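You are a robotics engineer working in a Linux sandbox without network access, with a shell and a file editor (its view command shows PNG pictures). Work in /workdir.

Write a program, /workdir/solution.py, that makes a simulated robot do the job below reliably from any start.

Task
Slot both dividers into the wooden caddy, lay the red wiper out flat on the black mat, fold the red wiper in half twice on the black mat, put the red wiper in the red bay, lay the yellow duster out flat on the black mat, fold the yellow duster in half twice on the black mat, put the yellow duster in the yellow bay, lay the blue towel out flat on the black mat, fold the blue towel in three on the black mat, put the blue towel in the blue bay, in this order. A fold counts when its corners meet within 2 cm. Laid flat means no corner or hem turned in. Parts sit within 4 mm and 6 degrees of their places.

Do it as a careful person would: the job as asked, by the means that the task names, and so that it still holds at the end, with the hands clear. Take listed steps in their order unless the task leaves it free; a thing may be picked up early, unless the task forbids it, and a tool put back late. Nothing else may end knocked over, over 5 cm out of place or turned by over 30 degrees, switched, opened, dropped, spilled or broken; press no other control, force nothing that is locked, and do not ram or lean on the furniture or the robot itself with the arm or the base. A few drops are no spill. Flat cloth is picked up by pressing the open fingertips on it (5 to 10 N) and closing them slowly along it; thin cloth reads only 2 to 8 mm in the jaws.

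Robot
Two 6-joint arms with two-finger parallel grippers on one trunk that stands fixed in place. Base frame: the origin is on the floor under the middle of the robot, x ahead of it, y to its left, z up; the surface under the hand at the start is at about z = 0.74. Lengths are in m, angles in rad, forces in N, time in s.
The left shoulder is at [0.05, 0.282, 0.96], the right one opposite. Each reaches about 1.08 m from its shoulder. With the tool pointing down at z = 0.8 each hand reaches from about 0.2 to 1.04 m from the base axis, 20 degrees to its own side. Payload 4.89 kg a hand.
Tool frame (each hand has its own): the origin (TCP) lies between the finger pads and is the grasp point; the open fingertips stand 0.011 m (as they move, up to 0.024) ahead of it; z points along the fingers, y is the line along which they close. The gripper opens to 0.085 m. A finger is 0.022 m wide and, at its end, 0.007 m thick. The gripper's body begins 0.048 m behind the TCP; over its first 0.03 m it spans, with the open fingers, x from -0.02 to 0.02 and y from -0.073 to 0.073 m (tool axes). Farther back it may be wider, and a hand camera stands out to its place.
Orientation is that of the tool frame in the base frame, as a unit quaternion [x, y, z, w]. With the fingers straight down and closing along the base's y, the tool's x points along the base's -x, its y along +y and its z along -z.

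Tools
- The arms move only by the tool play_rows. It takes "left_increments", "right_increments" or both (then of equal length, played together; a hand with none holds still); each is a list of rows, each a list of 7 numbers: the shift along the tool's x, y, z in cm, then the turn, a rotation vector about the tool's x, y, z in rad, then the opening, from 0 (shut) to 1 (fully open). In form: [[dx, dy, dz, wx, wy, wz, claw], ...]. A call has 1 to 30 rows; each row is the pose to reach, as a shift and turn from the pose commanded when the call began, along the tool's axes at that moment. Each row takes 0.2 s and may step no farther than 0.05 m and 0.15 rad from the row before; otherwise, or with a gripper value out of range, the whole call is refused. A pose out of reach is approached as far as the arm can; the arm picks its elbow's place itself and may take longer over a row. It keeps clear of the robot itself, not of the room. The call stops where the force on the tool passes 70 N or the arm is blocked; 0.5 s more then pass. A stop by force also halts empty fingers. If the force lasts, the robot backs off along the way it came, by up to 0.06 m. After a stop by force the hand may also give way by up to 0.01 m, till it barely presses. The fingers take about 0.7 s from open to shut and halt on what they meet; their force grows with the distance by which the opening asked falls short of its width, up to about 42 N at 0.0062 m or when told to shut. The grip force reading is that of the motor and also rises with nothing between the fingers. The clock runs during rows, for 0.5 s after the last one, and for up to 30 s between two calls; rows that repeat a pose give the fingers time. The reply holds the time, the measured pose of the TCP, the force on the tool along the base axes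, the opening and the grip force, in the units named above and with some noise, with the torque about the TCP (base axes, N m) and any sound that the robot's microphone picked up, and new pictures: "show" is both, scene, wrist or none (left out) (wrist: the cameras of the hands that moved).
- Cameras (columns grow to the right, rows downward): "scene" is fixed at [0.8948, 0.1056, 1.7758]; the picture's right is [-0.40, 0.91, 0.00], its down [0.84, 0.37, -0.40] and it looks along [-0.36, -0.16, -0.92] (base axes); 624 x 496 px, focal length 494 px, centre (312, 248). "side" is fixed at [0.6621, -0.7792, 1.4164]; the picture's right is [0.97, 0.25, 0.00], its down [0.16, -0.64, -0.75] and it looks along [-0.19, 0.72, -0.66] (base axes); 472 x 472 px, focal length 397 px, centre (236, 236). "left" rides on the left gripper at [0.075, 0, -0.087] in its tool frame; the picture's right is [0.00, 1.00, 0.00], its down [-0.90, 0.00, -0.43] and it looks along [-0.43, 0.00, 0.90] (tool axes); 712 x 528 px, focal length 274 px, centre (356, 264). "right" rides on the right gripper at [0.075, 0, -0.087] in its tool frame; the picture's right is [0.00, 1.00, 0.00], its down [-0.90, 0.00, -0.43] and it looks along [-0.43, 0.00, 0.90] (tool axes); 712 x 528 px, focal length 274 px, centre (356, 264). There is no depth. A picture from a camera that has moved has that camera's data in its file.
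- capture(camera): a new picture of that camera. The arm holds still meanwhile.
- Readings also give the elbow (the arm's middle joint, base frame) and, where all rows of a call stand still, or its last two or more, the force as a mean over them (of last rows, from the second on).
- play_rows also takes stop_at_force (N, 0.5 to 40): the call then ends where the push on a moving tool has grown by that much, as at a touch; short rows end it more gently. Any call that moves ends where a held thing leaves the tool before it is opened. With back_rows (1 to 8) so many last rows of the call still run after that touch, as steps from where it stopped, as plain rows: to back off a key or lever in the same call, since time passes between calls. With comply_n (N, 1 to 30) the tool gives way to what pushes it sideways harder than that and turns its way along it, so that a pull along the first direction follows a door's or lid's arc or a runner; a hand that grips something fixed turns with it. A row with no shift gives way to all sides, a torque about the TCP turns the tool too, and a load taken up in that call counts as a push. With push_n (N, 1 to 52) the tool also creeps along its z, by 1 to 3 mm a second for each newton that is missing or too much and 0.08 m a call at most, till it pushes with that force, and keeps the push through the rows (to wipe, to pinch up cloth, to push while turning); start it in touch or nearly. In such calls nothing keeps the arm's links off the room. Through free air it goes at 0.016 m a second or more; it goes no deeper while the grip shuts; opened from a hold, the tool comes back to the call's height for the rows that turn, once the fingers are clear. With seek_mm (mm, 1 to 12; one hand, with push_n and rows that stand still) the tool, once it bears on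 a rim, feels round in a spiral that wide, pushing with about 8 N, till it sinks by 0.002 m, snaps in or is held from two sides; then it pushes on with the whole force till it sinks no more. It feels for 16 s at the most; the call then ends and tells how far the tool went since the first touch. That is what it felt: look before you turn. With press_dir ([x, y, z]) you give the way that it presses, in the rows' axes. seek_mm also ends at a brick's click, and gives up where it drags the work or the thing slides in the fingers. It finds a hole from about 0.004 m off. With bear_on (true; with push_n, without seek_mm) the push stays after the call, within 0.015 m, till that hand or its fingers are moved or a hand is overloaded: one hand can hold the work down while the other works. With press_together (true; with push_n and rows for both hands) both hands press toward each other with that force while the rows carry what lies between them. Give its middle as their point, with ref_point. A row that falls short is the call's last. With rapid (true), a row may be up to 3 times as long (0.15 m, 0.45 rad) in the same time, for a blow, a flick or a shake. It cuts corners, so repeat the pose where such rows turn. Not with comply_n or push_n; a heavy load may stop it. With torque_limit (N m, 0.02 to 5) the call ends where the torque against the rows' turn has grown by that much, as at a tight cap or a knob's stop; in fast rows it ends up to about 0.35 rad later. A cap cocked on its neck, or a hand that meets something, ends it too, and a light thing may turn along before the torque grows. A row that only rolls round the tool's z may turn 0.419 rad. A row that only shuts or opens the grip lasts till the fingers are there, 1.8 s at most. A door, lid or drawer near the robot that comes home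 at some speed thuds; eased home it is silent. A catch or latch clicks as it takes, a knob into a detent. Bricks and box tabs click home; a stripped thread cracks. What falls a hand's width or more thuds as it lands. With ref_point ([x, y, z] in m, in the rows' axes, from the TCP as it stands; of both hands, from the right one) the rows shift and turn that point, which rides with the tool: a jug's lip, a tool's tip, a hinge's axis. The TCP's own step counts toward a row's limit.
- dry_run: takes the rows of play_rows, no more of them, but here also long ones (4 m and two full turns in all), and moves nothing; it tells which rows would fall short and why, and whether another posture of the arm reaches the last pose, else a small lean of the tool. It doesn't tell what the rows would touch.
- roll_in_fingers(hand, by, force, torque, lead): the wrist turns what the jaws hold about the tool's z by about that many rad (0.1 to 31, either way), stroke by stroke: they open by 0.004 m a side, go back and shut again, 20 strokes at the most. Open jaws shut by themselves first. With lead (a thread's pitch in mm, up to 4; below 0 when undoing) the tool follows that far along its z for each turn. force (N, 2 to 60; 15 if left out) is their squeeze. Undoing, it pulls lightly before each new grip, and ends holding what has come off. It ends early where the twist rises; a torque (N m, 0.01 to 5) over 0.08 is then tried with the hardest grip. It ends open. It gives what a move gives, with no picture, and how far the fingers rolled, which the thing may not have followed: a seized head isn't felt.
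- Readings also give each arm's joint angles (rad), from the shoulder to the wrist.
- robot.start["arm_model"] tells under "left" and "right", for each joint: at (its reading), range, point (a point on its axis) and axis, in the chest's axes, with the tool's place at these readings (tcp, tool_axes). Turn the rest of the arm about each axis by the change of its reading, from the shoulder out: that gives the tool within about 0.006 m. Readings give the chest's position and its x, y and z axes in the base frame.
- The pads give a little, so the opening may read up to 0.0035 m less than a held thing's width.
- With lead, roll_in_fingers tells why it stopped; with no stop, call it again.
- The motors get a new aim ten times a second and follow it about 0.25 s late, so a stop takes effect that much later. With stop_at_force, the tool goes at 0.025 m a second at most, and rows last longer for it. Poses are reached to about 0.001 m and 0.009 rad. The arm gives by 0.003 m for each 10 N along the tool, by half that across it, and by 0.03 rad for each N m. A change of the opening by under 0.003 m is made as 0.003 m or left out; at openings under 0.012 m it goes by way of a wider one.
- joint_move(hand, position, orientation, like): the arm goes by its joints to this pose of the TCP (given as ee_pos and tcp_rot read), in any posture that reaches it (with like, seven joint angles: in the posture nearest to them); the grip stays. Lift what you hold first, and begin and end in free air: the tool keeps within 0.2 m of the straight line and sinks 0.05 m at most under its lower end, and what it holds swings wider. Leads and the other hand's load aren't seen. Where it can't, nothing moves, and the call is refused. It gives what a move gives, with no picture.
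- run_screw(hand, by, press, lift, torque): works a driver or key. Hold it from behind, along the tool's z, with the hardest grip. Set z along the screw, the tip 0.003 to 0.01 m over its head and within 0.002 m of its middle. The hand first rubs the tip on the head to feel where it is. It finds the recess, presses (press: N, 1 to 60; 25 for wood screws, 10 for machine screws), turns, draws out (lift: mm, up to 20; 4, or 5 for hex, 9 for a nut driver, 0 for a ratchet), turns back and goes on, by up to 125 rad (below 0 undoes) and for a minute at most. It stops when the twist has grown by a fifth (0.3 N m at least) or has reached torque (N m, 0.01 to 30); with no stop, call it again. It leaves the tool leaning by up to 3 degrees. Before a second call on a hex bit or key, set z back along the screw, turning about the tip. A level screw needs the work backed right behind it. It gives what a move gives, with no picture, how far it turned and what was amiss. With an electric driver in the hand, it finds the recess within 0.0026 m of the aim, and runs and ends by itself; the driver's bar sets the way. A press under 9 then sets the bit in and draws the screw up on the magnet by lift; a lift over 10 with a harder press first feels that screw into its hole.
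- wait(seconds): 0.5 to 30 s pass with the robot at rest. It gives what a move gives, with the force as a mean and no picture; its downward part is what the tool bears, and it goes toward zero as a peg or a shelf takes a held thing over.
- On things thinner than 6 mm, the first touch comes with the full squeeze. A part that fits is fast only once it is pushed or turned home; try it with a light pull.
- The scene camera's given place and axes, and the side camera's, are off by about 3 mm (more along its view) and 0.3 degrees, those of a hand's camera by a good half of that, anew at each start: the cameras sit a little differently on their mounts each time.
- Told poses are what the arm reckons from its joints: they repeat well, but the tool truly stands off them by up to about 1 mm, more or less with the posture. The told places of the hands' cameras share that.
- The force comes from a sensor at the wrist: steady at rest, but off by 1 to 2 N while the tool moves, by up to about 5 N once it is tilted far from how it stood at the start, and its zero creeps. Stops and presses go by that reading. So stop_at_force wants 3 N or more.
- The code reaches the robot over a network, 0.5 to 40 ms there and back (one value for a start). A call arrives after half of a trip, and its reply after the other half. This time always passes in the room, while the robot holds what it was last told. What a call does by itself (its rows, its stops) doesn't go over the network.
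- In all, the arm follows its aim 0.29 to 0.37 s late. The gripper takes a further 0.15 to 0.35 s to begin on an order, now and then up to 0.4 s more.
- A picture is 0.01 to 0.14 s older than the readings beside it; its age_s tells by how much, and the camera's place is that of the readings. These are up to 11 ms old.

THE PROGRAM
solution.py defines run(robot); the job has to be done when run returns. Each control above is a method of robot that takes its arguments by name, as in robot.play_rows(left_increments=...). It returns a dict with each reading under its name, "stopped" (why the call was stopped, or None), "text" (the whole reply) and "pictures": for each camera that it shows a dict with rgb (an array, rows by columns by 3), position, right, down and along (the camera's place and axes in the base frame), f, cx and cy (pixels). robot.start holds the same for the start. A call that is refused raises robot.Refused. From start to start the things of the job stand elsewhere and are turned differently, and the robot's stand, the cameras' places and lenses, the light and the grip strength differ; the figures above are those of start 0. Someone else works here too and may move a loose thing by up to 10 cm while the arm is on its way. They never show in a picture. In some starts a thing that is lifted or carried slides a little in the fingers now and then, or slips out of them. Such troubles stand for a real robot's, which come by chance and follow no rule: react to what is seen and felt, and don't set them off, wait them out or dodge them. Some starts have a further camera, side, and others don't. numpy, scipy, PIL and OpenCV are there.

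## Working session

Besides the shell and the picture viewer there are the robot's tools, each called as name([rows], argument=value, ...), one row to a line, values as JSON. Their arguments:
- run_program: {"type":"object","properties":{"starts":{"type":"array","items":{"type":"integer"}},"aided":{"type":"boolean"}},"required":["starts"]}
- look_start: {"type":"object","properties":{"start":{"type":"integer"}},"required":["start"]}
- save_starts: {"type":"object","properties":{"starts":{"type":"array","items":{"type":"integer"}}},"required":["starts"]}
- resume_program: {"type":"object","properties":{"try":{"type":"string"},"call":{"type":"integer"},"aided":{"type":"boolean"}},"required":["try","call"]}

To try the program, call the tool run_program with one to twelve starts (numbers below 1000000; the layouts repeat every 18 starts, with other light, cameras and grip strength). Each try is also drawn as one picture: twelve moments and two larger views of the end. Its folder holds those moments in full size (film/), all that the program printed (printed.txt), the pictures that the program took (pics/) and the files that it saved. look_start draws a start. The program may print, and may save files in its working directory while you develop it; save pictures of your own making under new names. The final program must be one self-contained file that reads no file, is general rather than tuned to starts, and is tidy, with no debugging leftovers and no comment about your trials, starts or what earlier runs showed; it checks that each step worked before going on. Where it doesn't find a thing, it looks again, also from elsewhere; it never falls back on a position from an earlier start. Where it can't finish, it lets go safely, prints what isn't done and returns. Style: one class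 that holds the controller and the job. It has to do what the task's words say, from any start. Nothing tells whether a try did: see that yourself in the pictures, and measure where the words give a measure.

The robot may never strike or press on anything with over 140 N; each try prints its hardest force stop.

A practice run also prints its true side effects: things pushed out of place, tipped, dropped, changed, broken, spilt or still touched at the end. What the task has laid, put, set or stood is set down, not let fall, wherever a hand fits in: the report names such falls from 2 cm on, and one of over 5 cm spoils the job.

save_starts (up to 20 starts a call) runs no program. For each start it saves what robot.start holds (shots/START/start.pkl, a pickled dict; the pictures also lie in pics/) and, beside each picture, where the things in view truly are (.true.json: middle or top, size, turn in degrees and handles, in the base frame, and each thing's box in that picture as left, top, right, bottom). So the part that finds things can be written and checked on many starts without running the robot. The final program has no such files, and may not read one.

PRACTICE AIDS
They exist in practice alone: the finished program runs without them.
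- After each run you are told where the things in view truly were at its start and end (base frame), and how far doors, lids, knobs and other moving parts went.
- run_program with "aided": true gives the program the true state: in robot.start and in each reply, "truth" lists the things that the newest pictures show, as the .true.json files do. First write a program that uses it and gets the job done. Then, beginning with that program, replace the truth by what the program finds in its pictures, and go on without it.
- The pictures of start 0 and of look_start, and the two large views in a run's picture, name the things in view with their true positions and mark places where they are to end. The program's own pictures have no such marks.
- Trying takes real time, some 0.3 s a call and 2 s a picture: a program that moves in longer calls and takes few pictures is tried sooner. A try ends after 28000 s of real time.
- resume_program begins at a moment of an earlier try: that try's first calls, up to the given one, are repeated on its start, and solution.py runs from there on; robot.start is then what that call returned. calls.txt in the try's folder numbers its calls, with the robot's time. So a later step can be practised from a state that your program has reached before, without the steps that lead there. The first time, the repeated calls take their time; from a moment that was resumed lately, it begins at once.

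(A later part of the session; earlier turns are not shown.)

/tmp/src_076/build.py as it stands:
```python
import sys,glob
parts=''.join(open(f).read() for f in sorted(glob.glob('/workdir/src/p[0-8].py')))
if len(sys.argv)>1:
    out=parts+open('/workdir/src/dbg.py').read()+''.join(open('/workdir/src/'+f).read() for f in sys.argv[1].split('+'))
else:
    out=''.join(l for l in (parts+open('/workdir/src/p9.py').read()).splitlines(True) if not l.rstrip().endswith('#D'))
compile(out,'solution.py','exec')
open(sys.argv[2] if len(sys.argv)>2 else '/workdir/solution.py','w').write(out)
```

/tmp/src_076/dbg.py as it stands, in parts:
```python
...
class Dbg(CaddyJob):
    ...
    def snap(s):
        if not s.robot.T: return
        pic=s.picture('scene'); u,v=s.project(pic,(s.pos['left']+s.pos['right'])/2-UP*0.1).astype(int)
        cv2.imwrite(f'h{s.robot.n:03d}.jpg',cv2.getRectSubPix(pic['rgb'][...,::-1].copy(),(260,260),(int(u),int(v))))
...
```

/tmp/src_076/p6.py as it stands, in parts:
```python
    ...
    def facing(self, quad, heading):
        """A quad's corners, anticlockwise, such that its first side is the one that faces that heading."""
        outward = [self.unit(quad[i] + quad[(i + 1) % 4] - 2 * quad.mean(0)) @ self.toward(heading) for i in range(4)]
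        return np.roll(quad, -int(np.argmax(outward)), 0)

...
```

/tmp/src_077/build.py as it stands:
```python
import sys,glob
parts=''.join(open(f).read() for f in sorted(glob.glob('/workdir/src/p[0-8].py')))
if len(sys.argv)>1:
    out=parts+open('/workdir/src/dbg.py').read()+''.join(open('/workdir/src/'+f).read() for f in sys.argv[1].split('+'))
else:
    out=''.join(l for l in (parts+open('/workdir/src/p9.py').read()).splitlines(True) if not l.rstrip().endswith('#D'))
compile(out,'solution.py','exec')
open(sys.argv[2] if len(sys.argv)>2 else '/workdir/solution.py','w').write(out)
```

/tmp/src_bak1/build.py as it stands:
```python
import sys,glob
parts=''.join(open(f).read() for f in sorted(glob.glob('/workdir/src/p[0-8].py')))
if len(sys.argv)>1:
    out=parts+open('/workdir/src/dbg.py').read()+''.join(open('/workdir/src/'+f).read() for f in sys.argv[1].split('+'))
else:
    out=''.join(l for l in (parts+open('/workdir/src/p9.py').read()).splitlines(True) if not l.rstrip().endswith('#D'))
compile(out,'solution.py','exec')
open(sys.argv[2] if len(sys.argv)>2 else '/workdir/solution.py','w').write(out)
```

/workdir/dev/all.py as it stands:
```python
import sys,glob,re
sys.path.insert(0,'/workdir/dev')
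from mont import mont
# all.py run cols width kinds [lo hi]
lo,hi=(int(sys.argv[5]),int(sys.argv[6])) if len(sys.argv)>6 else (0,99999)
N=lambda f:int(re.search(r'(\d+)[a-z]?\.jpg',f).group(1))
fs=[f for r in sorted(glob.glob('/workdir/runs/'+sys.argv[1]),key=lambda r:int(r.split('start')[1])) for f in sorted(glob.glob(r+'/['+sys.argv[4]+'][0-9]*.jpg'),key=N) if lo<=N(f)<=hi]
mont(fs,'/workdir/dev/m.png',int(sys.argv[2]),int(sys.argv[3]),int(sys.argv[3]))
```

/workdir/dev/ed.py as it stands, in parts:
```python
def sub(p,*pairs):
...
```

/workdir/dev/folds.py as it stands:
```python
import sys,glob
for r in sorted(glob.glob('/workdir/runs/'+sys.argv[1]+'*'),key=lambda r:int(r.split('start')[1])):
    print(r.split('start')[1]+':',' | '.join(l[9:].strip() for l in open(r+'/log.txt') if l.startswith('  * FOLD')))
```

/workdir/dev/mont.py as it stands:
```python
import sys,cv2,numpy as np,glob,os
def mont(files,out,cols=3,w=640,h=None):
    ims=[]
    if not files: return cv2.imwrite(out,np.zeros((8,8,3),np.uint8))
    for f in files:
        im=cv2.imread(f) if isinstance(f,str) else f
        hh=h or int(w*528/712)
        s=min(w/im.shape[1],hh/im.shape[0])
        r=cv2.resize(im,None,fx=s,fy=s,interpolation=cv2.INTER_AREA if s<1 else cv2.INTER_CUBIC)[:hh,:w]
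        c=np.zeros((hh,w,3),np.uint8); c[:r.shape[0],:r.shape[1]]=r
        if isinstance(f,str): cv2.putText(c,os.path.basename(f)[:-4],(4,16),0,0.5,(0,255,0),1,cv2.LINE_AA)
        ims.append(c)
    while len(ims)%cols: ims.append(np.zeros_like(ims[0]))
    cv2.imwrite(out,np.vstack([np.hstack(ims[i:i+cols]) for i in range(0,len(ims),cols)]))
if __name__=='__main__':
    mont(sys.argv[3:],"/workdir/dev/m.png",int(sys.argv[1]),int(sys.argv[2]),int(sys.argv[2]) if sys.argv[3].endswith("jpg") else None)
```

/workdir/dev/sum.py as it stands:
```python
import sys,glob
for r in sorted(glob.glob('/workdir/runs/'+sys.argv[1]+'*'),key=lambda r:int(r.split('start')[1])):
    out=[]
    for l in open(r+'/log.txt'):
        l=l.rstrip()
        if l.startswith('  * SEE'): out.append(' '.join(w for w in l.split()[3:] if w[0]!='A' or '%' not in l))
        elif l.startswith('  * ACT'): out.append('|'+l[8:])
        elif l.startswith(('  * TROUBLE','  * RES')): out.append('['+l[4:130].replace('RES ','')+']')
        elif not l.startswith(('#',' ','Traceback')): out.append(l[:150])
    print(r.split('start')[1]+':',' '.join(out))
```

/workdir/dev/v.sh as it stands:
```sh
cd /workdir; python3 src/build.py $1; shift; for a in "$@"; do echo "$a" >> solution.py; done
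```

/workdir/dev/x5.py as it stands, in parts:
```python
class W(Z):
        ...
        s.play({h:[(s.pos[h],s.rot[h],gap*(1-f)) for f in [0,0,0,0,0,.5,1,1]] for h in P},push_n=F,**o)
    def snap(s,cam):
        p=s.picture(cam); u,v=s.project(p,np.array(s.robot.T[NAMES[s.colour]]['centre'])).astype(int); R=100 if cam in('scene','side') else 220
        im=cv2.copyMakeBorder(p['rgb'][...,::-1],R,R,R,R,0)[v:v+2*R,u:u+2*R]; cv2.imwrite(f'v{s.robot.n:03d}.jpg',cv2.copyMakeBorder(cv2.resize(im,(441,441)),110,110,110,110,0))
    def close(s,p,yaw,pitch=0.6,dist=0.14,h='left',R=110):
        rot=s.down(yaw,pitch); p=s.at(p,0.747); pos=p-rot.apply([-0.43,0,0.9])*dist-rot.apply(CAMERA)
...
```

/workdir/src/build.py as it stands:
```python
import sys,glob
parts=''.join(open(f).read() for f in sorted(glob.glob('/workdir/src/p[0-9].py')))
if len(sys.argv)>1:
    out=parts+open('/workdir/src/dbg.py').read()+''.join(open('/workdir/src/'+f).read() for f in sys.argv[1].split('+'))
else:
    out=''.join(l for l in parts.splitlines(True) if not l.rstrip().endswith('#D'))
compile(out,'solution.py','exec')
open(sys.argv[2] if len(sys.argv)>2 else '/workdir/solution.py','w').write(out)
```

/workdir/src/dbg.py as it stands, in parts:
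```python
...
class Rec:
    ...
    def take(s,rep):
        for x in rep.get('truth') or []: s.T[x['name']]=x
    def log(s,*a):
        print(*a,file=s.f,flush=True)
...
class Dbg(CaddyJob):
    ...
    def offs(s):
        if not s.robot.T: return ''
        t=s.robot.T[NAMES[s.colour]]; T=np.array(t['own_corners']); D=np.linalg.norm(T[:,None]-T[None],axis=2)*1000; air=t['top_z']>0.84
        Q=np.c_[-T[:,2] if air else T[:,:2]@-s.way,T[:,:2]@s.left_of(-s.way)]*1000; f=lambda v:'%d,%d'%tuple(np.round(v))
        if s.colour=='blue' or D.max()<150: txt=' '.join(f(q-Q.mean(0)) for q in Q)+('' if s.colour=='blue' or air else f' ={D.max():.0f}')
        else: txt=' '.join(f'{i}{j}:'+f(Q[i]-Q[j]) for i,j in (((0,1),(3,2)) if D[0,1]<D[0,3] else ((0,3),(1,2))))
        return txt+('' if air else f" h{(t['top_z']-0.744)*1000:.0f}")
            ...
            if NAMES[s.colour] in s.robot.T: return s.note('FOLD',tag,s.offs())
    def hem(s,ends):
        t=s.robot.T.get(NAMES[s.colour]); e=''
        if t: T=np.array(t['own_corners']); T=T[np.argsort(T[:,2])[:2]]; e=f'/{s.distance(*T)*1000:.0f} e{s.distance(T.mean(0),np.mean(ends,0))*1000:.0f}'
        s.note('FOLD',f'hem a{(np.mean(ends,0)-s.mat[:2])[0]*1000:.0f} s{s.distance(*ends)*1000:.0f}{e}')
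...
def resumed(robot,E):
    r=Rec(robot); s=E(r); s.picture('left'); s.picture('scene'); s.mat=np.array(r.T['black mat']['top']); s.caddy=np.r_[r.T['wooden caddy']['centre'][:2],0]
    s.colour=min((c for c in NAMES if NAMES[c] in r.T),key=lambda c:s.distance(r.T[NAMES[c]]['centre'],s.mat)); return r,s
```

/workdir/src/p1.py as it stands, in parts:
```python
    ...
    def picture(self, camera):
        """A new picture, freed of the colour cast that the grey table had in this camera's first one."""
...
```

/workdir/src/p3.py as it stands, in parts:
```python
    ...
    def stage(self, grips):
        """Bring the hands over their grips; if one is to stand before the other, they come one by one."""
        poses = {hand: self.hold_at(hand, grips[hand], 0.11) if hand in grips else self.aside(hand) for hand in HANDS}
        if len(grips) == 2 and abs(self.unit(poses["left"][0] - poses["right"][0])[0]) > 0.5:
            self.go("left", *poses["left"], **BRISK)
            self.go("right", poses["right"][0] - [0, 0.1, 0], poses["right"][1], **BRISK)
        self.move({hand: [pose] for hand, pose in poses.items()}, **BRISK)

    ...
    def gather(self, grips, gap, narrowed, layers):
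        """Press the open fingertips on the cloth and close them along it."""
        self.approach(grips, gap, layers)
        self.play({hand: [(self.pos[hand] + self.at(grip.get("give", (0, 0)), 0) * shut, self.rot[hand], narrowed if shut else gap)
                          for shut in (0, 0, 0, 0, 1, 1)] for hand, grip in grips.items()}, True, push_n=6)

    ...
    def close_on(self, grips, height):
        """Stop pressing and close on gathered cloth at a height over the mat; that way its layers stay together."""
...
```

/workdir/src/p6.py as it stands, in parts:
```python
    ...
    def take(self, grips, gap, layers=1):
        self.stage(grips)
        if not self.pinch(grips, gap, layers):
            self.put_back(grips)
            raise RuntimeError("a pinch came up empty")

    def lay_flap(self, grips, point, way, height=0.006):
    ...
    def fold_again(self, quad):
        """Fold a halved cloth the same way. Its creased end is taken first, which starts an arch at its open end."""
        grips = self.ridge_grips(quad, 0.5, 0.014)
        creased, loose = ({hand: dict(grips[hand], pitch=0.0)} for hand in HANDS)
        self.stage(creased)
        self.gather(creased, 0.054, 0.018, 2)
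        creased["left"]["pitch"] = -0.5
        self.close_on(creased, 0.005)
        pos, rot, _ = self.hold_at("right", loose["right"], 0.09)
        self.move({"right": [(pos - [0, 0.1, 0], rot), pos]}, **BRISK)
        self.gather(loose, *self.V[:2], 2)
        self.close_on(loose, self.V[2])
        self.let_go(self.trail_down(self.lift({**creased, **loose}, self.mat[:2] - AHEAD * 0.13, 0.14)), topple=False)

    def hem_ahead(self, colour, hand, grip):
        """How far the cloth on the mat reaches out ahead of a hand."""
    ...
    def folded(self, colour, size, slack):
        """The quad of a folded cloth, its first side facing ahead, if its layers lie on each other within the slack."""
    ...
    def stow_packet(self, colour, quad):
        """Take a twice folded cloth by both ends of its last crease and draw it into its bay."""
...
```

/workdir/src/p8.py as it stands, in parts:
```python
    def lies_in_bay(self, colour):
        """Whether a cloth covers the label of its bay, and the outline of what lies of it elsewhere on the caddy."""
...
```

View /workdir/dev/m.png

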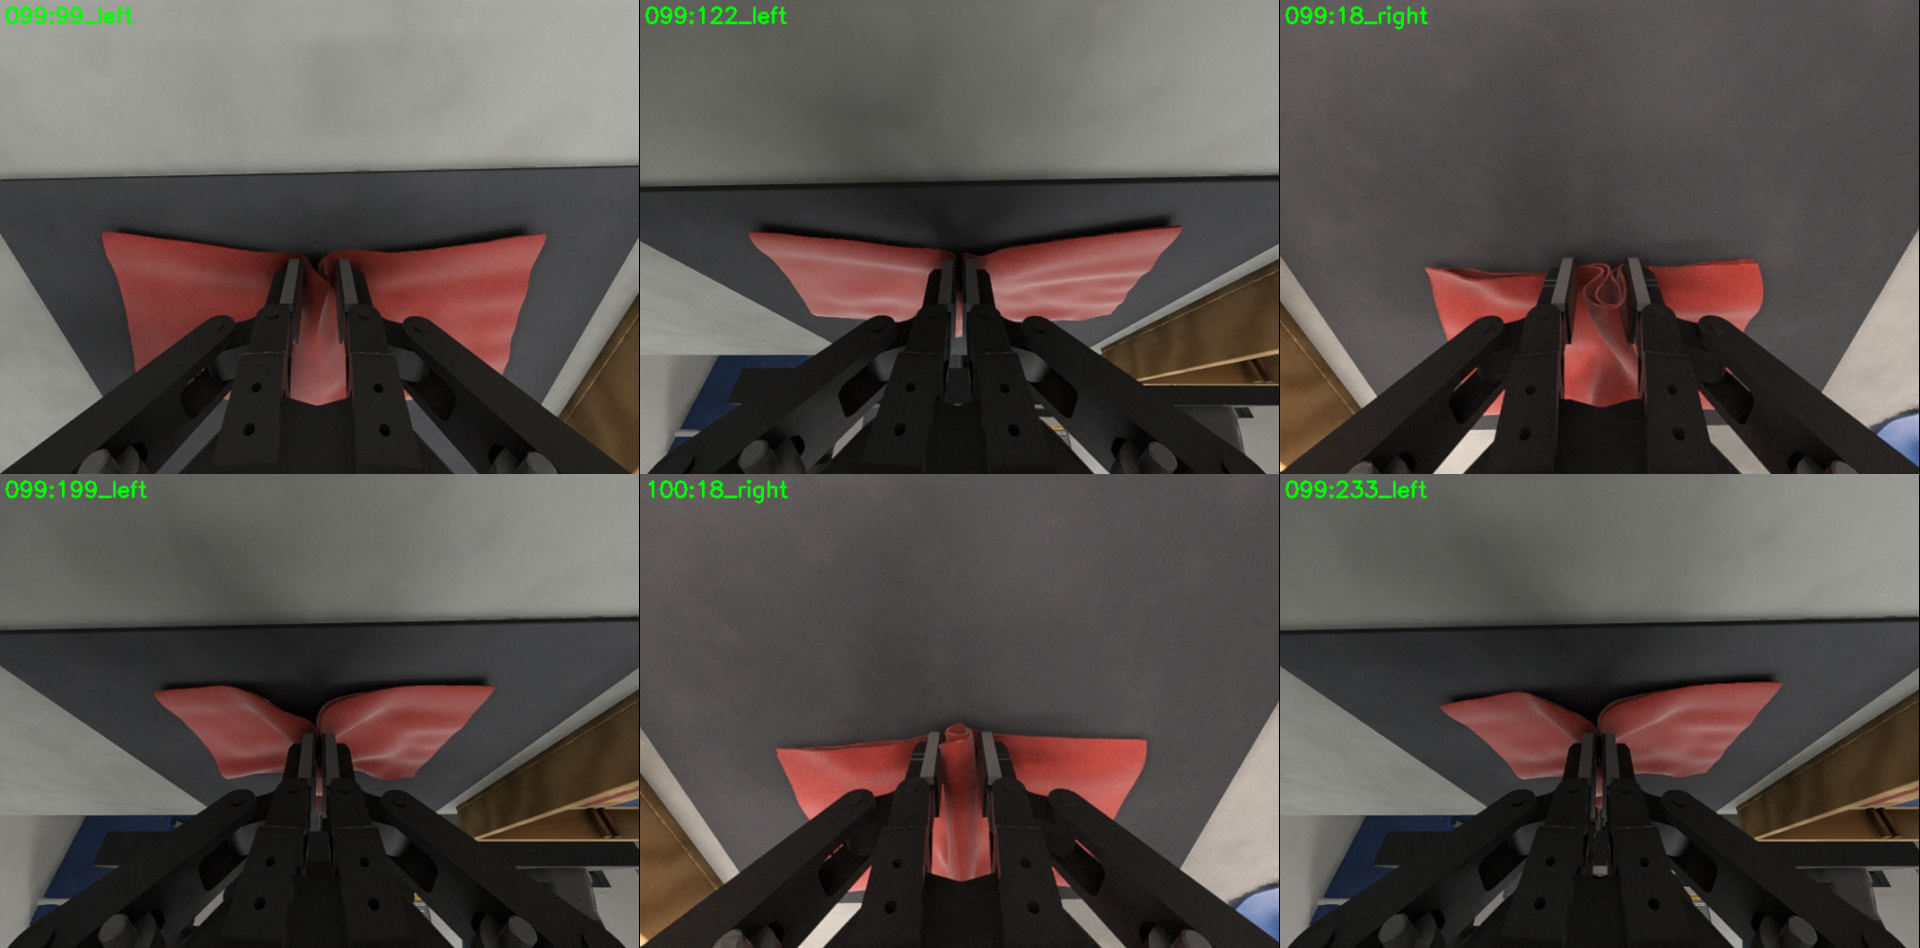

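```bash
cd /workdir && for k in 22 23; do echo == $k; n=$(grep -n "out of reach" runs/102_start$k/log.txt | head -1 | cut -d: -f1); sed -n "$((n-14)),$((n+1))p" runs/102_start$k/log.txt | cut -c1-420; done; python3 dev/sum.py 102 | cut -c1-700
```

```text
== 22
#93 170.8 {'rapid': True} | R [0.3528,-0.1147,0.8784] F[-0.1,-0.9,0.3] o84.8
#94 171.9 {'rapid': True} | L [0.6009,-0.0173,0.8784] F[0.4,-0.1,-0.7] o84.8 | R [0.3537,-0.0138,0.8782] F[-0.1,-0.2,0.1] o84.8
#95 173.3  | L [0.6005,-0.0176,0.7675] F[0.2,-0.6,0.3] o56.0 | R [0.3537,-0.0142,0.7669] F[-0.2,0.2,0.0] o56.0
#96 176.6 {'push_n': 6} | L [0.6013,-0.0179,0.77] F[0.8,-0.3,5.9] o16.8 T[0.14, -0.03, 0.0] | R [0.3542,-0.0136,0.7698] F[-0.2,0.8,7.0] o17.3 T[0.01, 0.05, -0.01]
#97 177.9  | L [0.6006,-0.0177,0.7702] F[0.7,0.0,1.3] o16.5 | R [0.352,-0.0139,0.7703] F[0.2,-0.2,0.1] o17.3
#98 179.6  | L [0.6004,-0.0174,0.7728] F[0.8,-0.7,0.3] o2.5 | R [0.3528,-0.0139,0.7733] F[-0.1,-0.3,-0.2] o4.0
#99 180.4  | L [0.6006,-0.0175,0.7924] F[0.5,-0.1,-0.2] o2.5 | R [0.3526,-0.0142,0.7929] F[0.1,-0.2,-0.1] o4.0
#100 183.3  | L [0.6028,0.0968,0.8207] F[-0.6,-1.5,0.3] o2.5 | R [0.3552,0.1004,0.8216] F[-0.6,-1.2,-0.1] o4.0
#101 183.3 capture{'camera': 'left'}
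#102 183.3 capture{'camera': 'right'}
  * FOLD 31 34
#103 185.2  | L [0.6034,0.113,0.7737] F[-0.2,-1.9,-0.1] o2.5 | R [0.3556,0.1215,0.7749] F[-1.0,-1.2,0.3] o4.0
#104 185.2 capture{'camera': 'left'}
  * FOLD down -139,-35 -131,43 135,34 135,-42 h30
#105 187.4  | L [0.6036,0.1132,0.7762] F[-0.5,-2.1,-0.8] o16.5 | R [0.3564,0.1395,0.7836] F[-1.4,-1.1,0.4] o16.8 TXT left hand out of reach, approached as far as the arm can: row 5 (row 5: joint 6 at its end (1 is at the shoulder); short by 0.02 m and 0.017 rad)
  * TROUBLE a pose is out of reach
== 23
#53 88.1 {'rapid': True} | L [0.4129,0.1233,1.0603] F[-0.4,-0.3,0.1] o85.3 | R [0.4434,-0.256,1.0141] F[0.0,1.0,0.6] o85.3
#54 88.1 capture{'camera': 'left'}
  * truth blue 1.0 0.751 [[0.562, 0.275, 0.745], [0.552, 0.019, 0.746], [0.278, 0.03, 0.745], [0.285, 0.286, 0.746]]
  * SEE blue  A722 100%
  * FLAT [-2, -1, 0, 0, -2, 0] [3, 0, 2, 2] 2
  * RES flat 88
#55 91.1 {'rapid': True} | L [0.5448,0.1013,0.8783] F[-0.5,0.5,0.0] o85.3
#56 92.8 {'rapid': True} | R [0.2927,0.0129,0.8783] F[0.4,0.3,0.4] o85.3
#57 93.8 {'rapid': True} | L [0.5446,0.1013,0.8785] F[-0.2,0.5,0.2] o85.3 | R [0.2927,0.1141,0.8782] F[0.3,0.2,0.1] o85.3
#58 95.2  | L [0.5448,0.101,0.7669] F[-0.2,0.0,0.1] o56.5 | R [0.293,0.1135,0.7674] F[0.2,0.9,1.0] o56.5
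#59 101.9 {'push_n': 6} | L [0.5453,0.1006,0.7696] F[0.4,-0.4,6.2] o14.7 T[0.02, 0.01, -0.02] | R [0.2935,0.1139,0.7699] F[0.4,1.6,6.5] o18.0 T[-0.1, 0.02, 0.0]
#60 103.1  | L [0.5429,0.1022,0.7703] F[0.0,-0.3,0.1] o14.7 | R [0.2928,0.1128,0.7703] F[0.1,0.8,0.8] o18.0
#61 104.8  | L [0.5442,0.1015,0.7731] F[-0.3,0.0,0.4] o2.5 | R [0.2922,0.1134,0.773] F[-0.3,0.4,1.3] o2.7
#62 105.6  | L [0.544,0.1018,0.7925] F[-0.5,0.0,-0.2] o2.5 | R [0.2921,0.1129,0.7925] F[0.8,0.9,0.5] o2.5
#63 107.4  | L [0.5455,0.1651,0.8356] F[-0.3,-0.6,1.3] o2.5 | R [0.2945,0.1842,0.8367] F[-1.4,1.7,-0.4] o2.5 TXT left hand out of reach, approached as far as the arm can: row 6 (row 6: joint 6 at its end (1 is at the shoulder); short by 0.008 m and 0.017 rad)
  * TROUBLE a pose is out of reach
18: 27% |S o3.2 |Lo219 n1.5 d219 F2 |Sh225 n1.5 d229 F3 96% |s2:15 99% |s4:12 99% [flat 126] o2.0/2.4 d233 F2 52% o2.4 o2.8 27% [stowed 228] 21% |S o3.6 |Sh199 n0.0 |Sh215
19: 26% |S o2.0 |Lo272 n1.7 d263 F2 |Lo260 n1.7 d252 F2 |Sh217 n0.0 |Sh230 n1.7 d242 F1 97% |s5:11 100% [flat 166] o2.0/2.0 d235 F2 53% o2.9 o2.3 27% [TROUBLE the corners of the yellow cloth do not meet] ! 27% |S o2.9 |Lo171 n2.0 d169 F5 |Lo273
20: 25% |S o2.0 |Sh242 n0.0 |Sh256 n2.0 d244 F1 b-106 78% |S o2.5 |Sh226 n2.5 d197 F2 b105 51% |S o2.0 |Sh241 n1.5 d213 F2 b-168 98% |s2:9 100% [flat 215] o2.0/2.0 d233 F2 53% o2.5 o2.7 28% [TROUBLE the corners of the yellow cloth do not meet] ! 28% |S o6.0 |Lo172 n2.0 d168 F7 |Lo264
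21: [over F-1 28,-0,-21 t1 z104] [A F-0 27,-1,-22 t3 z73] [B F-0 27,-1,-21 t0 z73] [in F1 27,0,-21 t0 z46] [[1.0, 1.0, 1.0, 1.0]] [long 68] [over F-0 -1,0,-21 t0 z105] [A F-1 -0,-3,-20 t9 z73] [B F-0 -1,1,-20 t0 z73] [in F7 0,1,-20 t0 z46] [[1.0, 1.0, 1.0, 1.0]] [short 133] 30% |S o3.9 |Lo272 n1.7 d256 F2 |Lo276 n2.0 d333 F2? |Sh198 n2.0 d168 F5 85% |S o2.5 |Sh230
22: 30% |S o2.7 |Sh257 n2.5 d225 F2 b-164 68% |P o2.5/2.7 d195 F3 90% |P o2.5/2.7 d157 F3 86% |P o2.7/7.3 d175 F2 99% |s3:11 100% [flat 165] [TROUBLE a pose is out of reach] o2.5/4.0 ! 33% |S o3.5 |Lo291 n1.5 d290 F3 |Sh260 n0.0 |Sh249 n0.0 |Lo356
23: 27% |S o2.7 |Sh222 n1.5 d200 F2 b73 99% |s4:7 100% [flat 88] [TROUBLE a pose is out of reach] o2.5/2.5 ! 42% |S o3.2 |Lo275 n0.0 |Lo274 n2.0 d273 F2 |Sh193 n2.7 d166 F1 46% |S o2.5 |Sh255 n2.5 d234 F2 b-160 68% |P
25: [over F-1 28,1,-21 t0 z105] [A F-1 27,1,-22 t2 z75] [B F-1 28,-0,-21 t1 z71] [in F1 27,0,-21 t0 z46] [[1.0, 1.0, 1.0, 1.0]] [long 68] [over F-0 0,0,-21 t0 z105] [A F0 0,-3,-21 t9 z72] [B F-0 0,0,-21 t0 z72] [in F0 0,1,-21 t0 z46] [[0.99, 1.0, 1.0, 1.0]] [short 133] 27% |S o2.6 |Sh228 n1.9 d199 F2 b164 92% |s0:30 95% |s2:20 97% |s4:18 96% |s5:19 100% [flat 244] o3.8/3.2 32% [TROUBLE the corners of the blue cloth do not meet] ! 32% |S o3.8 |Lo290 n1.6 d280 F3 |Sh265 n0.0 |Sh271
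28: 25% |S o1.9 |Lo257 n1.7 d246 F0 |Sh201 n1.7 d198 F2 98% |P o2.4/2.9 d182 F1 98% |s5:10 100% [flat 140] o3.6/3.1 d233 F2 48% o6.5 o4.1 25% [TROUBLE the corners of the red cloth do not meet] ! 25% |S o5.5 |Lo148 n2.4 d154 F11 |Lo164 n2.9 d174 F3 |Lo240
29: 29% |S o2.1 |Sh222 n1.5 d202 F2 b-71 91% |P o2.5/2.5 d172 F2 86% |P o2.1/2.5 d172 F2 99% [flat 122] o2.1/2.1 d232 F1 55% [TROUBLE the corners of the yellow cloth do not meet] ! 55% |P o2.5/2.5 d158 F2 54% |S o2.1 |Lo261 n2.1 d248 F2 |Sh215 n2.1 d196 F2 49% |S o2.1 |Sh222
30: 26% |S o2.9 |Sh215 n2.0 d187 F1 b-168 79% |W |W |W |W 84% |P o2.9/2.3 d199 F2 98% |s0:13 98% |s4:16 99% [flat 176] o2.3/8.8 37% [TROUBLE the corners of the blue cloth do not meet] ! 37% |S o2.3 |Sh230 n2.9 d216 F2 b-165 69% |P o2.9/2.9 d171 F2 86% |W |W
32: 31% |S o2.9 |Sh229 n2.9 d199 F0 b136 84% |W 84% |F o2.3/2.3 d170 F2 60% |S o2.3 |Sh225 n0.0 |Sh224 n0.0 |Lo325 n1.7 d310 F1 |Sh242 n0.0 |Sh205 n1.7 d213 F2 94% |s2:30 98% |s0:9 98% [flat 296] o3.2/3.5 d235 F2 49% o4.3 o8.1 27% [TROUBLE the corners of the red cloth do not meet] ! 27% |S o8.1 |Lo163 [TROUBLE something slipped out of the fingers] n4.9 ! 19% |S
33: 20% |S o2.9 |Sh216 n1.9 d204 F1 b-134 46% |S o2.9 |Lo224 n0.0 |Lo222 n0.0 |Lo223 n0.0 |Lo219 n1.6 d199 F0 |Sh208 n0.0 |Sh250 n3.2 d246 F0 40% |S o1.6 |Lo281 n1.6 d297 F2
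```

```bash
cd /workdir && cat dev/ed.py && cp -r src /tmp/src_bak2 && python3 - <<'E'
import sys; sys.path.insert(0,'dev')
from ed import sub
sub('p6.py','''        self.stage(grips)
        self.gather(grips, 0.056, 0.018, 1)
        self.close_on(grips, 0.005)
        return grips
''','''        self.take(grips, 0.056)
        return grips
''','''        self.gather(loose, *self.V[:2], 2)
        self.close_on(loose, self.V[2])
''','''        self.gather(loose, *self.V[:2], 2)
        self.snap('right')  #D
        self.close_on(loose, self.V[2])
        self.snap('right')  #D
''')
sub('dbg.py','''        Q=np.c_[''','''        if not air and s.colour!='blue': T=T[np.argsort(T[:,2],kind='stable')]; D=np.linalg.norm(T[:,None]-T[None],axis=2)*1000
        Q=np.c_[''',
'''        else: txt=' '.join(f'{i}{j}:'+f(Q[i]-Q[j]) for i,j in (((0,1),(3,2)) if D[0,1]<D[0,3] else ((0,3),(1,2))))''',
'''        else: o=np.argsort(-T[:,1]); txt=' '.join(n+f(Q[max(p)]-Q[min(p)]) for n,p in (('L',o[:2]),('R',o[2:])))''',
'''    def hem(s,ends):''','''    def snap(s,cam):
        im=s.picture(cam)['rgb'][230:410,266:446,::-1]; im=cv2.resize(np.uint8(np.clip(im,0,1)**.7*255),(360,360),interpolation=cv2.INTER_CUBIC)
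        cv2.putText(im,str(s.V),(5,25),0,0.7,(0,255,255),2,cv2.LINE_AA); cv2.imwrite(f'g{s.robot.n:03d}.jpg',im)
    def hem(s,ends):''')
E
cat > src/x103.py <<'E'
V=(.084,.016,.005); STOW=0
class E(Dbg): pass
def run(robot):
    r,s=resumed(robot,E); c=s.colour; side=.255; s.V=V
    try:
        s.fold_again(s.facing(s.folded(c,(side,side/2),1),np.pi/2))
        q=s.folded(c,(.127,.127),1)
        if STOW: s.stow_packet(c,q); s.lies_in_bay(c)
    except Exception: r.log(traceback.format_exc())
E
sh dev/v.sh x103.py
```

```text
def sub(p,*pairs):
    p='/workdir/src/'+p; s=open(p).read()
    for a,b in zip(pairs[::2],pairs[1::2]):
        if isinstance(a,tuple): i=s.index(a[0]); j=s.index(a[1],i+1) if a[1] else len(s); s=s[:i]+b+s[j:]
        else:
            assert a in s,a
            s=s.replace(a,b)
    open(p,'w').write(s)
```

resume_program(try="078_start9", call=95, aided=true)

```text
start 9: the program ran to its end; ended at 201 s after 26 calls; force stops 0; side effects: none; picture: runs/103_start9/film.png
truly, at the start (base frame, m): long divider middle [0.884, -0.261, 0.772], turned -75.0 degrees; short divider middle [0.845, -0.272, 0.772], turned -75.0 degrees; red wiper middle [0.755, 0.108, 0.756], its own corners [[0.705, 0.199, 0.759], [0.694, 0.117, 0.741], [0.8, 0.088, 0.741], [0.738, 0.187, 0.745]], 21% lying open; black mat top [0.512, 0.075, 0.744], turned -90.0 degrees; red bay top [0.472, -0.205, 0.746], turned -90.0 degrees; yellow duster middle [0.954, 0.109, 0.756], its own corners [[0.992, 0.213, 0.743], [0.954, 0.131, 0.74], [0.879, 0.003, 0.741], [0.961, 0.138, 0.777]], 23% lying open; yellow bay top [0.662, -0.205, 0.746], turned -90.0 degrees; blue towel middle [0.748, 0.371, 0.756], its own corners [[0.781, 0.459,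 0.741], [0.807, 0.351, 0.742], [0.753, 0.256, 0.744], [0.641, 0.367, 0.741]], 29% lying open; blue bay top [0.567, -0.36, 0.746], turned -90.0 degrees; wooden caddy middle [0.567, -0.275, 0.762], turned -90.0 degrees; red scrap tray middle [0.727, 0.515, 0.756], turned -90.0 degrees; divider rest middle [0.864, -0.267, 0.752], turned -75.0 degrees
truly, at the end (base frame, m): long divider middle [0.884, -0.261, 0.772], turned -75.0 degrees; short divider middle [0.845, -0.272, 0.772], turned -75.0 degrees; red wiper middle [0.571, 0.066, 0.748], its own corners [[0.521, -0.001, 0.745], [0.516, 0.003, 0.747], [0.529, -0.006, 0.746], [0.53, -0.006, 0.751]], 26% lying open; black mat top [0.512, 0.075, 0.744], turned -90.0 degrees; red bay top [0.472, -0.205, 0.746], turned -90.0 degrees; yellow duster middle [0.954, 0.109, 0.756], its own corners [[0.992, 0.213, 0.743], [0.954, 0.131, 0.74], [0.879, 0.003, 0.741], [0.961, 0.138, 0.777]], 23% lying open; yellow bay top [0.662, -0.205, 0.746], turned -90.0 degrees; blue towel middle [0.748, 0.371, 0.756], its own corners [[0.781, 0.459, 0.741], [0.807, 0.351, 0.742], [0.753, 0.256, 0.744], [0.641, 0.367, 0.741]], 29% lying open; blue bay top [0.567, -0.36, 0.746], turned -90.0 degrees; wooden caddy middle [0.567, -0.275, 0.762], turned -90.0 degrees; divider rest middle [0.864, -0.267, 0.752], turned -75.0 degrees; short stitching lock middle [0.722, -0.59, 0.748], turned -96.0 degrees
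```

```bash
cd /workdir && sh dev/v.sh x103.py "V=(.084,0.,.005)"
```

```text
(no output)
```

resume_program(try="078_start9", call=95, aided=true)

```text
start 9: the program ran to its end; ended at 202 s after 26 calls; force stops 0; side effects: none; picture: runs/104_start9/film.png
truly, at the start (base frame, m): long divider middle [0.884, -0.261, 0.772], turned -75.0 degrees; short divider middle [0.845, -0.272, 0.772], turned -75.0 degrees; red wiper middle [0.755, 0.108, 0.756], its own corners [[0.705, 0.199, 0.759], [0.694, 0.117, 0.741], [0.8, 0.088, 0.741], [0.738, 0.187, 0.745]], 21% lying open; black mat top [0.512, 0.075, 0.744], turned -90.0 degrees; red bay top [0.472, -0.205, 0.746], turned -90.0 degrees; yellow duster middle [0.954, 0.109, 0.756], its own corners [[0.992, 0.213, 0.743], [0.954, 0.131, 0.74], [0.879, 0.003, 0.741], [0.961, 0.138, 0.777]], 23% lying open; yellow bay top [0.662, -0.205, 0.746], turned -90.0 degrees; blue towel middle [0.748, 0.371, 0.756], its own corners [[0.781, 0.459, 0.741], [0.807, 0.351, 0.742], [0.753, 0.256, 0.744], [0.641, 0.367, 0.741]], 29% lying open; blue bay top [0.567, -0.36, 0.746], turned -90.0 degrees; wooden caddy middle [0.567, -0.275, 0.762], turned -90.0 degrees; red scrap tray middle [0.727, 0.515, 0.756], turned -90.0 degrees; divider rest middle [0.864, -0.267, 0.752], turned -75.0 degrees
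truly, at the end (base frame, m): long divider middle [0.884, -0.261, 0.772], turned -75.0 degrees; short divider middle [0.845, -0.272, 0.772], turned -75.0 degrees; red wiper middle [0.571, 0.065, 0.748], its own corners [[0.522, -0.003, 0.745], [0.515, 0.002, 0.747], [0.528, -0.006, 0.747], [0.529, -0.007, 0.751]], 26% lying open; black mat top [0.512, 0.075, 0.744], turned -90.0 degrees; red bay top [0.472, -0.205, 0.746], turned -90.0 degrees; yellow duster middle [0.954, 0.109, 0.756], its own corners [[0.992, 0.213, 0.743], [0.954, 0.131, 0.74], [0.879, 0.003, 0.741], [0.961, 0.138, 0.777]], 23% lying open; yellow bay top [0.662, -0.205, 0.746], turned -90.0 degrees; blue towel middle [0.748, 0.371, 0.756], its own corners [[0.781, 0.459, 0.741], [0.807, 0.351, 0.742], [0.753, 0.256, 0.744], [0.641, 0.367, 0.741]], 29% lying open; blue bay top [0.567, -0.36, 0.746], turned -90.0 degrees; wooden caddy middle [0.567, -0.275, 0.762], turned -90.0 degrees; divider rest middle [0.864, -0.267, 0.752], turned -75.0 degrees; short stitching lock middle [0.722, -0.59, 0.748], turned -96.0 degrees
```

```bash
cd /workdir; for n in 103 104; do python3 dev/folds.py $n; done; python3 dev/all.py '10[34]*' 4 360 fg
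```

```text
9: Q257/129/256/128 a3 L2,-2 R5,-1 h10 | air 5,1 8,-4 -3,0 -9,3 | down 4,0 9,-6 -5,4 -7,2 =18 h41 | Q124/130/133/129 a5 o3.2 o4.4 3,-2 -5,4 8,-6 -6,4 =17 h15
9: Q257/129/256/128 a3 L2,-2 R5,-1 h10 | air 6,0 9,-3 -3,0 -11,4 | down 3,0 9,-6 -5,4 -7,2 =18 h41 | Q123/130/132/131 a6 o3.6 o4.4 2,0 8,-6 -4,2 -6,4 =17 h14
```

View /workdir/dev/m.png

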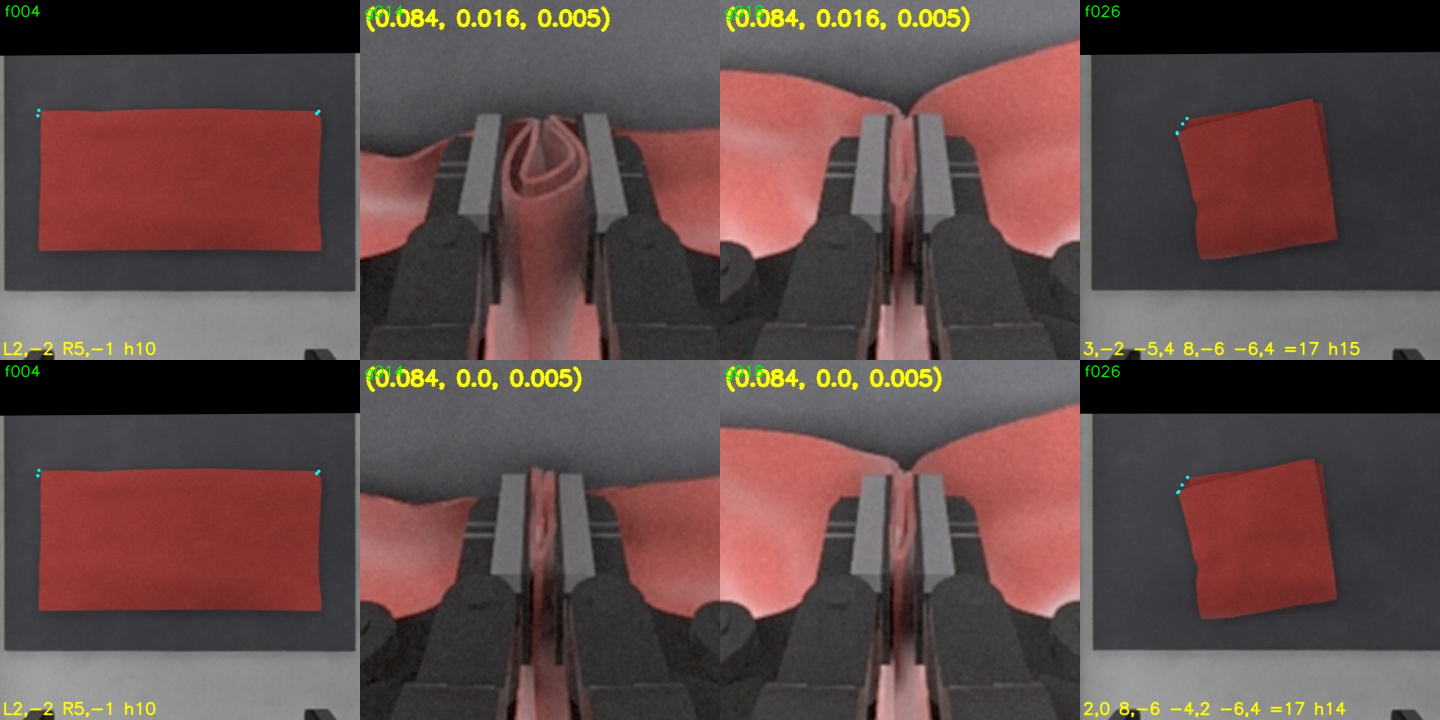

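```bash
cd /workdir && for n in 094 097 103; do echo == $n; grep -v capture runs/${n}_start9/log.txt | sed -n '2p;5,19p' | grep -v FOLD | cut -c1-170; done; cat src/x87.py | head -50
```

```text
== 094
  * truth red 0.51 0.754 [[0.508, -0.053, 0.746], [0.513, -0.054, 0.745], [0.511, 0.202, 0.745], [0.509, 0.204, 0.746]]
#5 165.7 {'rapid': True} | L [0.622,0.0753,0.8776] F[-0.5,-1.0,-0.4] o84.8 | R [0.5416,-0.3045,1.0136] F[0.3,0.7,-0.3] o84.8
#6 167.2  | L [0.6217,0.0752,0.7683] F[-0.1,-0.4,-0.2] o54.0
#7 170.4 {'push_n': 6} | L [0.6225,0.0745,0.7696] F[-0.2,-0.9,6.2] o17.2
  * RAW left [[12, -124], [17, -124], [17, 124], [15, 126]] 0.767
#9 173.3  | L [0.6325,0.0754,0.7732] F[0.7,-0.6,0.3] o3.6
  * RAW left [[20, -122], [25, -122], [22, 124], [21, 126]] 0.772
#11 174.2  | L [0.6325,0.0756,0.7928] F[0.5,-0.3,-1.0] o3.6
#12 176.4 {'rapid': True} | R [0.5218,0.078,0.8578] F[0.2,0.0,0.0] o84.8
  * RAW right [[23, -118], [27, -118], [24, 121], [22, 122]] 0.792
#14 178.0  | R [0.5222,0.078,0.7599] F[0.1,0.1,0.4] o84.8
#15 181.4 {'push_n': 6} | R [0.523,0.0779,0.7702] F[0.8,0.0,7.7] o24.8
  * RAW right [[5, -83], [9, -84], [8, 91], [12, 89]] 0.792
#17 182.5  | R [0.5205,0.0777,0.7785] F[0.3,-0.4,-0.1] o24.4 STOP stopped in row 3 (right hand): the held thing left the tool; the commanded pose is now the measured one
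#18 184.2  | R [0.5216,0.0773,0.7809] F[0.2,-0.1,0.4] o4.0
  * RAW right [[0, -87], [5, -87], [6, 93], [6, 93]] 0.792
== 097
  * truth red 0.51 0.754 [[0.508, -0.053, 0.746], [0.513, -0.054, 0.745], [0.511, 0.202, 0.745], [0.509, 0.204, 0.746]]
#5 165.7 {'rapid': True} | L [0.6221,0.0752,0.8779] F[-0.9,-0.9,-0.1] o84.8 | R [0.5417,-0.3046,1.0135] F[0.6,0.4,0.1] o84.8
#6 167.2  | L [0.6219,0.0752,0.7685] F[-0.4,-0.3,0.0] o54.0
#7 170.4 {'push_n': 6} | L [0.6223,0.0748,0.7696] F[-0.1,-0.6,6.0] o17.2
#8 172.3  | L [0.6331,0.0752,0.7726] F[0.7,-0.9,-0.3] o16.8
#9 174.0  | L [0.6333,0.0742,0.7753] F[0.6,-0.4,-0.6] o4.4
#10 174.8  | L [0.6335,0.0744,0.7952] F[0.1,-0.7,-0.9] o4.4
#11 177.0 {'rapid': True} | R [0.5221,0.078,0.8578] F[-0.1,-0.3,0.2] o84.8
#12 178.5  | R [0.5221,0.0781,0.7606] F[0.3,0.0,0.1] o84.8
#13 182.0 {'push_n': 6} | R [0.5232,0.078,0.7704] F[1.7,0.3,7.6] o21.6
#14 183.2  | R [0.5206,0.0771,0.7744] F[0.5,0.4,-0.1] o21.2
#15 185.0  | R [0.5208,0.0775,0.7766] F[0.4,0.5,0.1] o4.0
#16 185.8  | R [0.521,0.0772,0.7964] F[0.3,0.2,-0.7] o4.0
#17 189.0  | L [0.3817,0.136,0.9098] F[0.0,-2.0,-0.4] o3.6 | R [0.3813,0.0251,0.9075] F[0.3,0.6,-0.2] o4.0
#19 195.5  | L [0.602,0.1367,0.7761] F[-0.7,-0.9,2.7] o3.6 | R [0.6016,0.0246,0.774] F[0.5,0.0,3.2] o4.4
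== 103
  * truth red 0.51 0.754 [[0.508, -0.053, 0.746], [0.513, -0.054, 0.745], [0.511, 0.202, 0.745], [0.509, 0.204, 0.746]]
#5 165.8 {'rapid': True} | L [0.6221,0.0753,0.8783] F[-0.8,-0.8,-0.6] o84.8 | R [0.5417,-0.3046,1.0135] F[0.3,0.5,0.4] o84.8
#6 167.3  | L [0.622,0.0751,0.7687] F[-0.3,-0.5,0.0] o54.0
#7 170.5 {'push_n': 6} | L [0.6223,0.0747,0.7696] F[-0.2,-0.8,6.3] o17.2 T[0.11, -0.11, -0.02]
#8 172.4  | L [0.6331,0.0756,0.7727] F[0.4,-0.2,-0.4] o16.8
#9 174.1  | L [0.6336,0.0739,0.7747] F[0.5,0.0,-0.8] o3.2
#10 175.0  | L [0.6336,0.0742,0.7949] F[0.3,-0.5,-0.9] o3.2
#11 177.2 {'rapid': True} | R [0.5218,0.078,0.8577] F[0.0,-0.4,-0.3] o84.8
#12 178.6  | R [0.5225,0.078,0.7601] F[0.1,-0.2,0.6] o84.8
#13 182.3 {'push_n': 6} | R [0.5227,0.0784,0.7708] F[1.0,-0.9,6.9] o15.6 T[-0.06, 0.03, -0.04]
#15 183.6  | R [0.5209,0.0768,0.7712] F[0.7,1.1,1.9] o15.2
#16 185.3  | R [0.5212,0.0772,0.7726] F[0.4,-0.1,0.7] o4.4
#17 186.2  | R [0.5215,0.0769,0.7921] F[1.4,0.0,-1.0] o4.4
#19 189.3  | L [0.3815,0.1355,0.9096] F[-0.9,-2.1,0.2] o3.2 | R [0.3815,0.0243,0.9063] F[0.1,0.2,-0.6] o4.4
#21 193.6  | L [0.6123,0.1359,0.7753] F[0.0,-1.9,1.3] o3.2 | R [0.6136,0.0246,0.773] F[-1.1,1.9,4.5] o4.4
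GAP=.054; MID0=.018; GAP2=.084; LIFT=0; MID=.026; UPP=.008; ROLL=.55; INSET=.014; STOW=0; PAT=0
class E(Dbg):
    def fold2(s,quad):
        grips=s.ridge_grips(quad,0.5,0.014); g=grips['right']; g['point']=g['point']+s.unit(grips['left']['point']-g['point'])*(INSET-.014)
        grips={'left':dict(grips['left'],pitch=-.5),'right':dict(g,pitch=0.)}; L,R=grips['left'],grips['right']
        s.stage({'left':dict(L,pitch=0)}); assert s.arch_up({'left':L},GAP,MID0,2)
        over=s.hold_at('right',R,0.09)
        s.move({'right':[(over[0]-[0,.1,0],over[1]),over]},**BRISK); s.stagepic({'right':R})
        assert s.arch_up({'right':R},GAP2,MID,2)
        grips=s.lift(grips,s.mat[:2]-AHEAD*0.13,0.14)
        s.spy('air'); s.picture('right')
        path=[(a,h,ROLL) for a,h in ((-0.13,0.125),(-0.08,0.092),(-0.03,0.06),(0.015,0.028),(0.065,0.01),(0.09,0.005))]
        grips=s.trail(grips,s.mat[:2],AHEAD,path)
        s.spy('down')
        routes={}
        for hand,grip in grips.items():
            opened=s.hold_at(hand,grip,0.004,0.016)
            routes[hand]=[(None,None,0.016)]+[opened]*3+[opened[0]+s.at(grip['out']*0.035,0.012),opened[0]+s.at(grip['out']*0.06,0.05)]
        s.move(routes,step=0.02); s.leave(grips)
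    def stagepic(s,grips):
        h=list(grips)[0]; s.picture(h); T=np.array(s.robot.T[NAMES[s.colour]]['own_corners']); s.note('RAW',h,np.int32((T-s.mat)[:,:2]*1000),s.robot.T[NAMES[s.colour]]['top_z'])
    def folded(s,colour,size):
        s.outline=o=s.look_at_cloth(colour,(0.11,0,0.19)); f=s.survey(colour,o)
        s.judge(np.linalg.norm(f['quad']-np.roll(f['quad'],-1,0),axis=1),f); return f['quad']
def run(robot):
    r,s=resumed(robot,E); c=s.colour; side=.255
    try:
        s.fold2(s.facing(s.folded(c,(side,side/2)),np.pi/2))
        q=s.folded(c,0)
        if PAT: s.set_crease(s.facing(q,np.pi/2),[(0.012,0.012)]); q=s.folded(c,0)
        if STOW: s.stow_packet(c,q); s.inbay()
    except Exception: r.log(traceback.format_exc())
```

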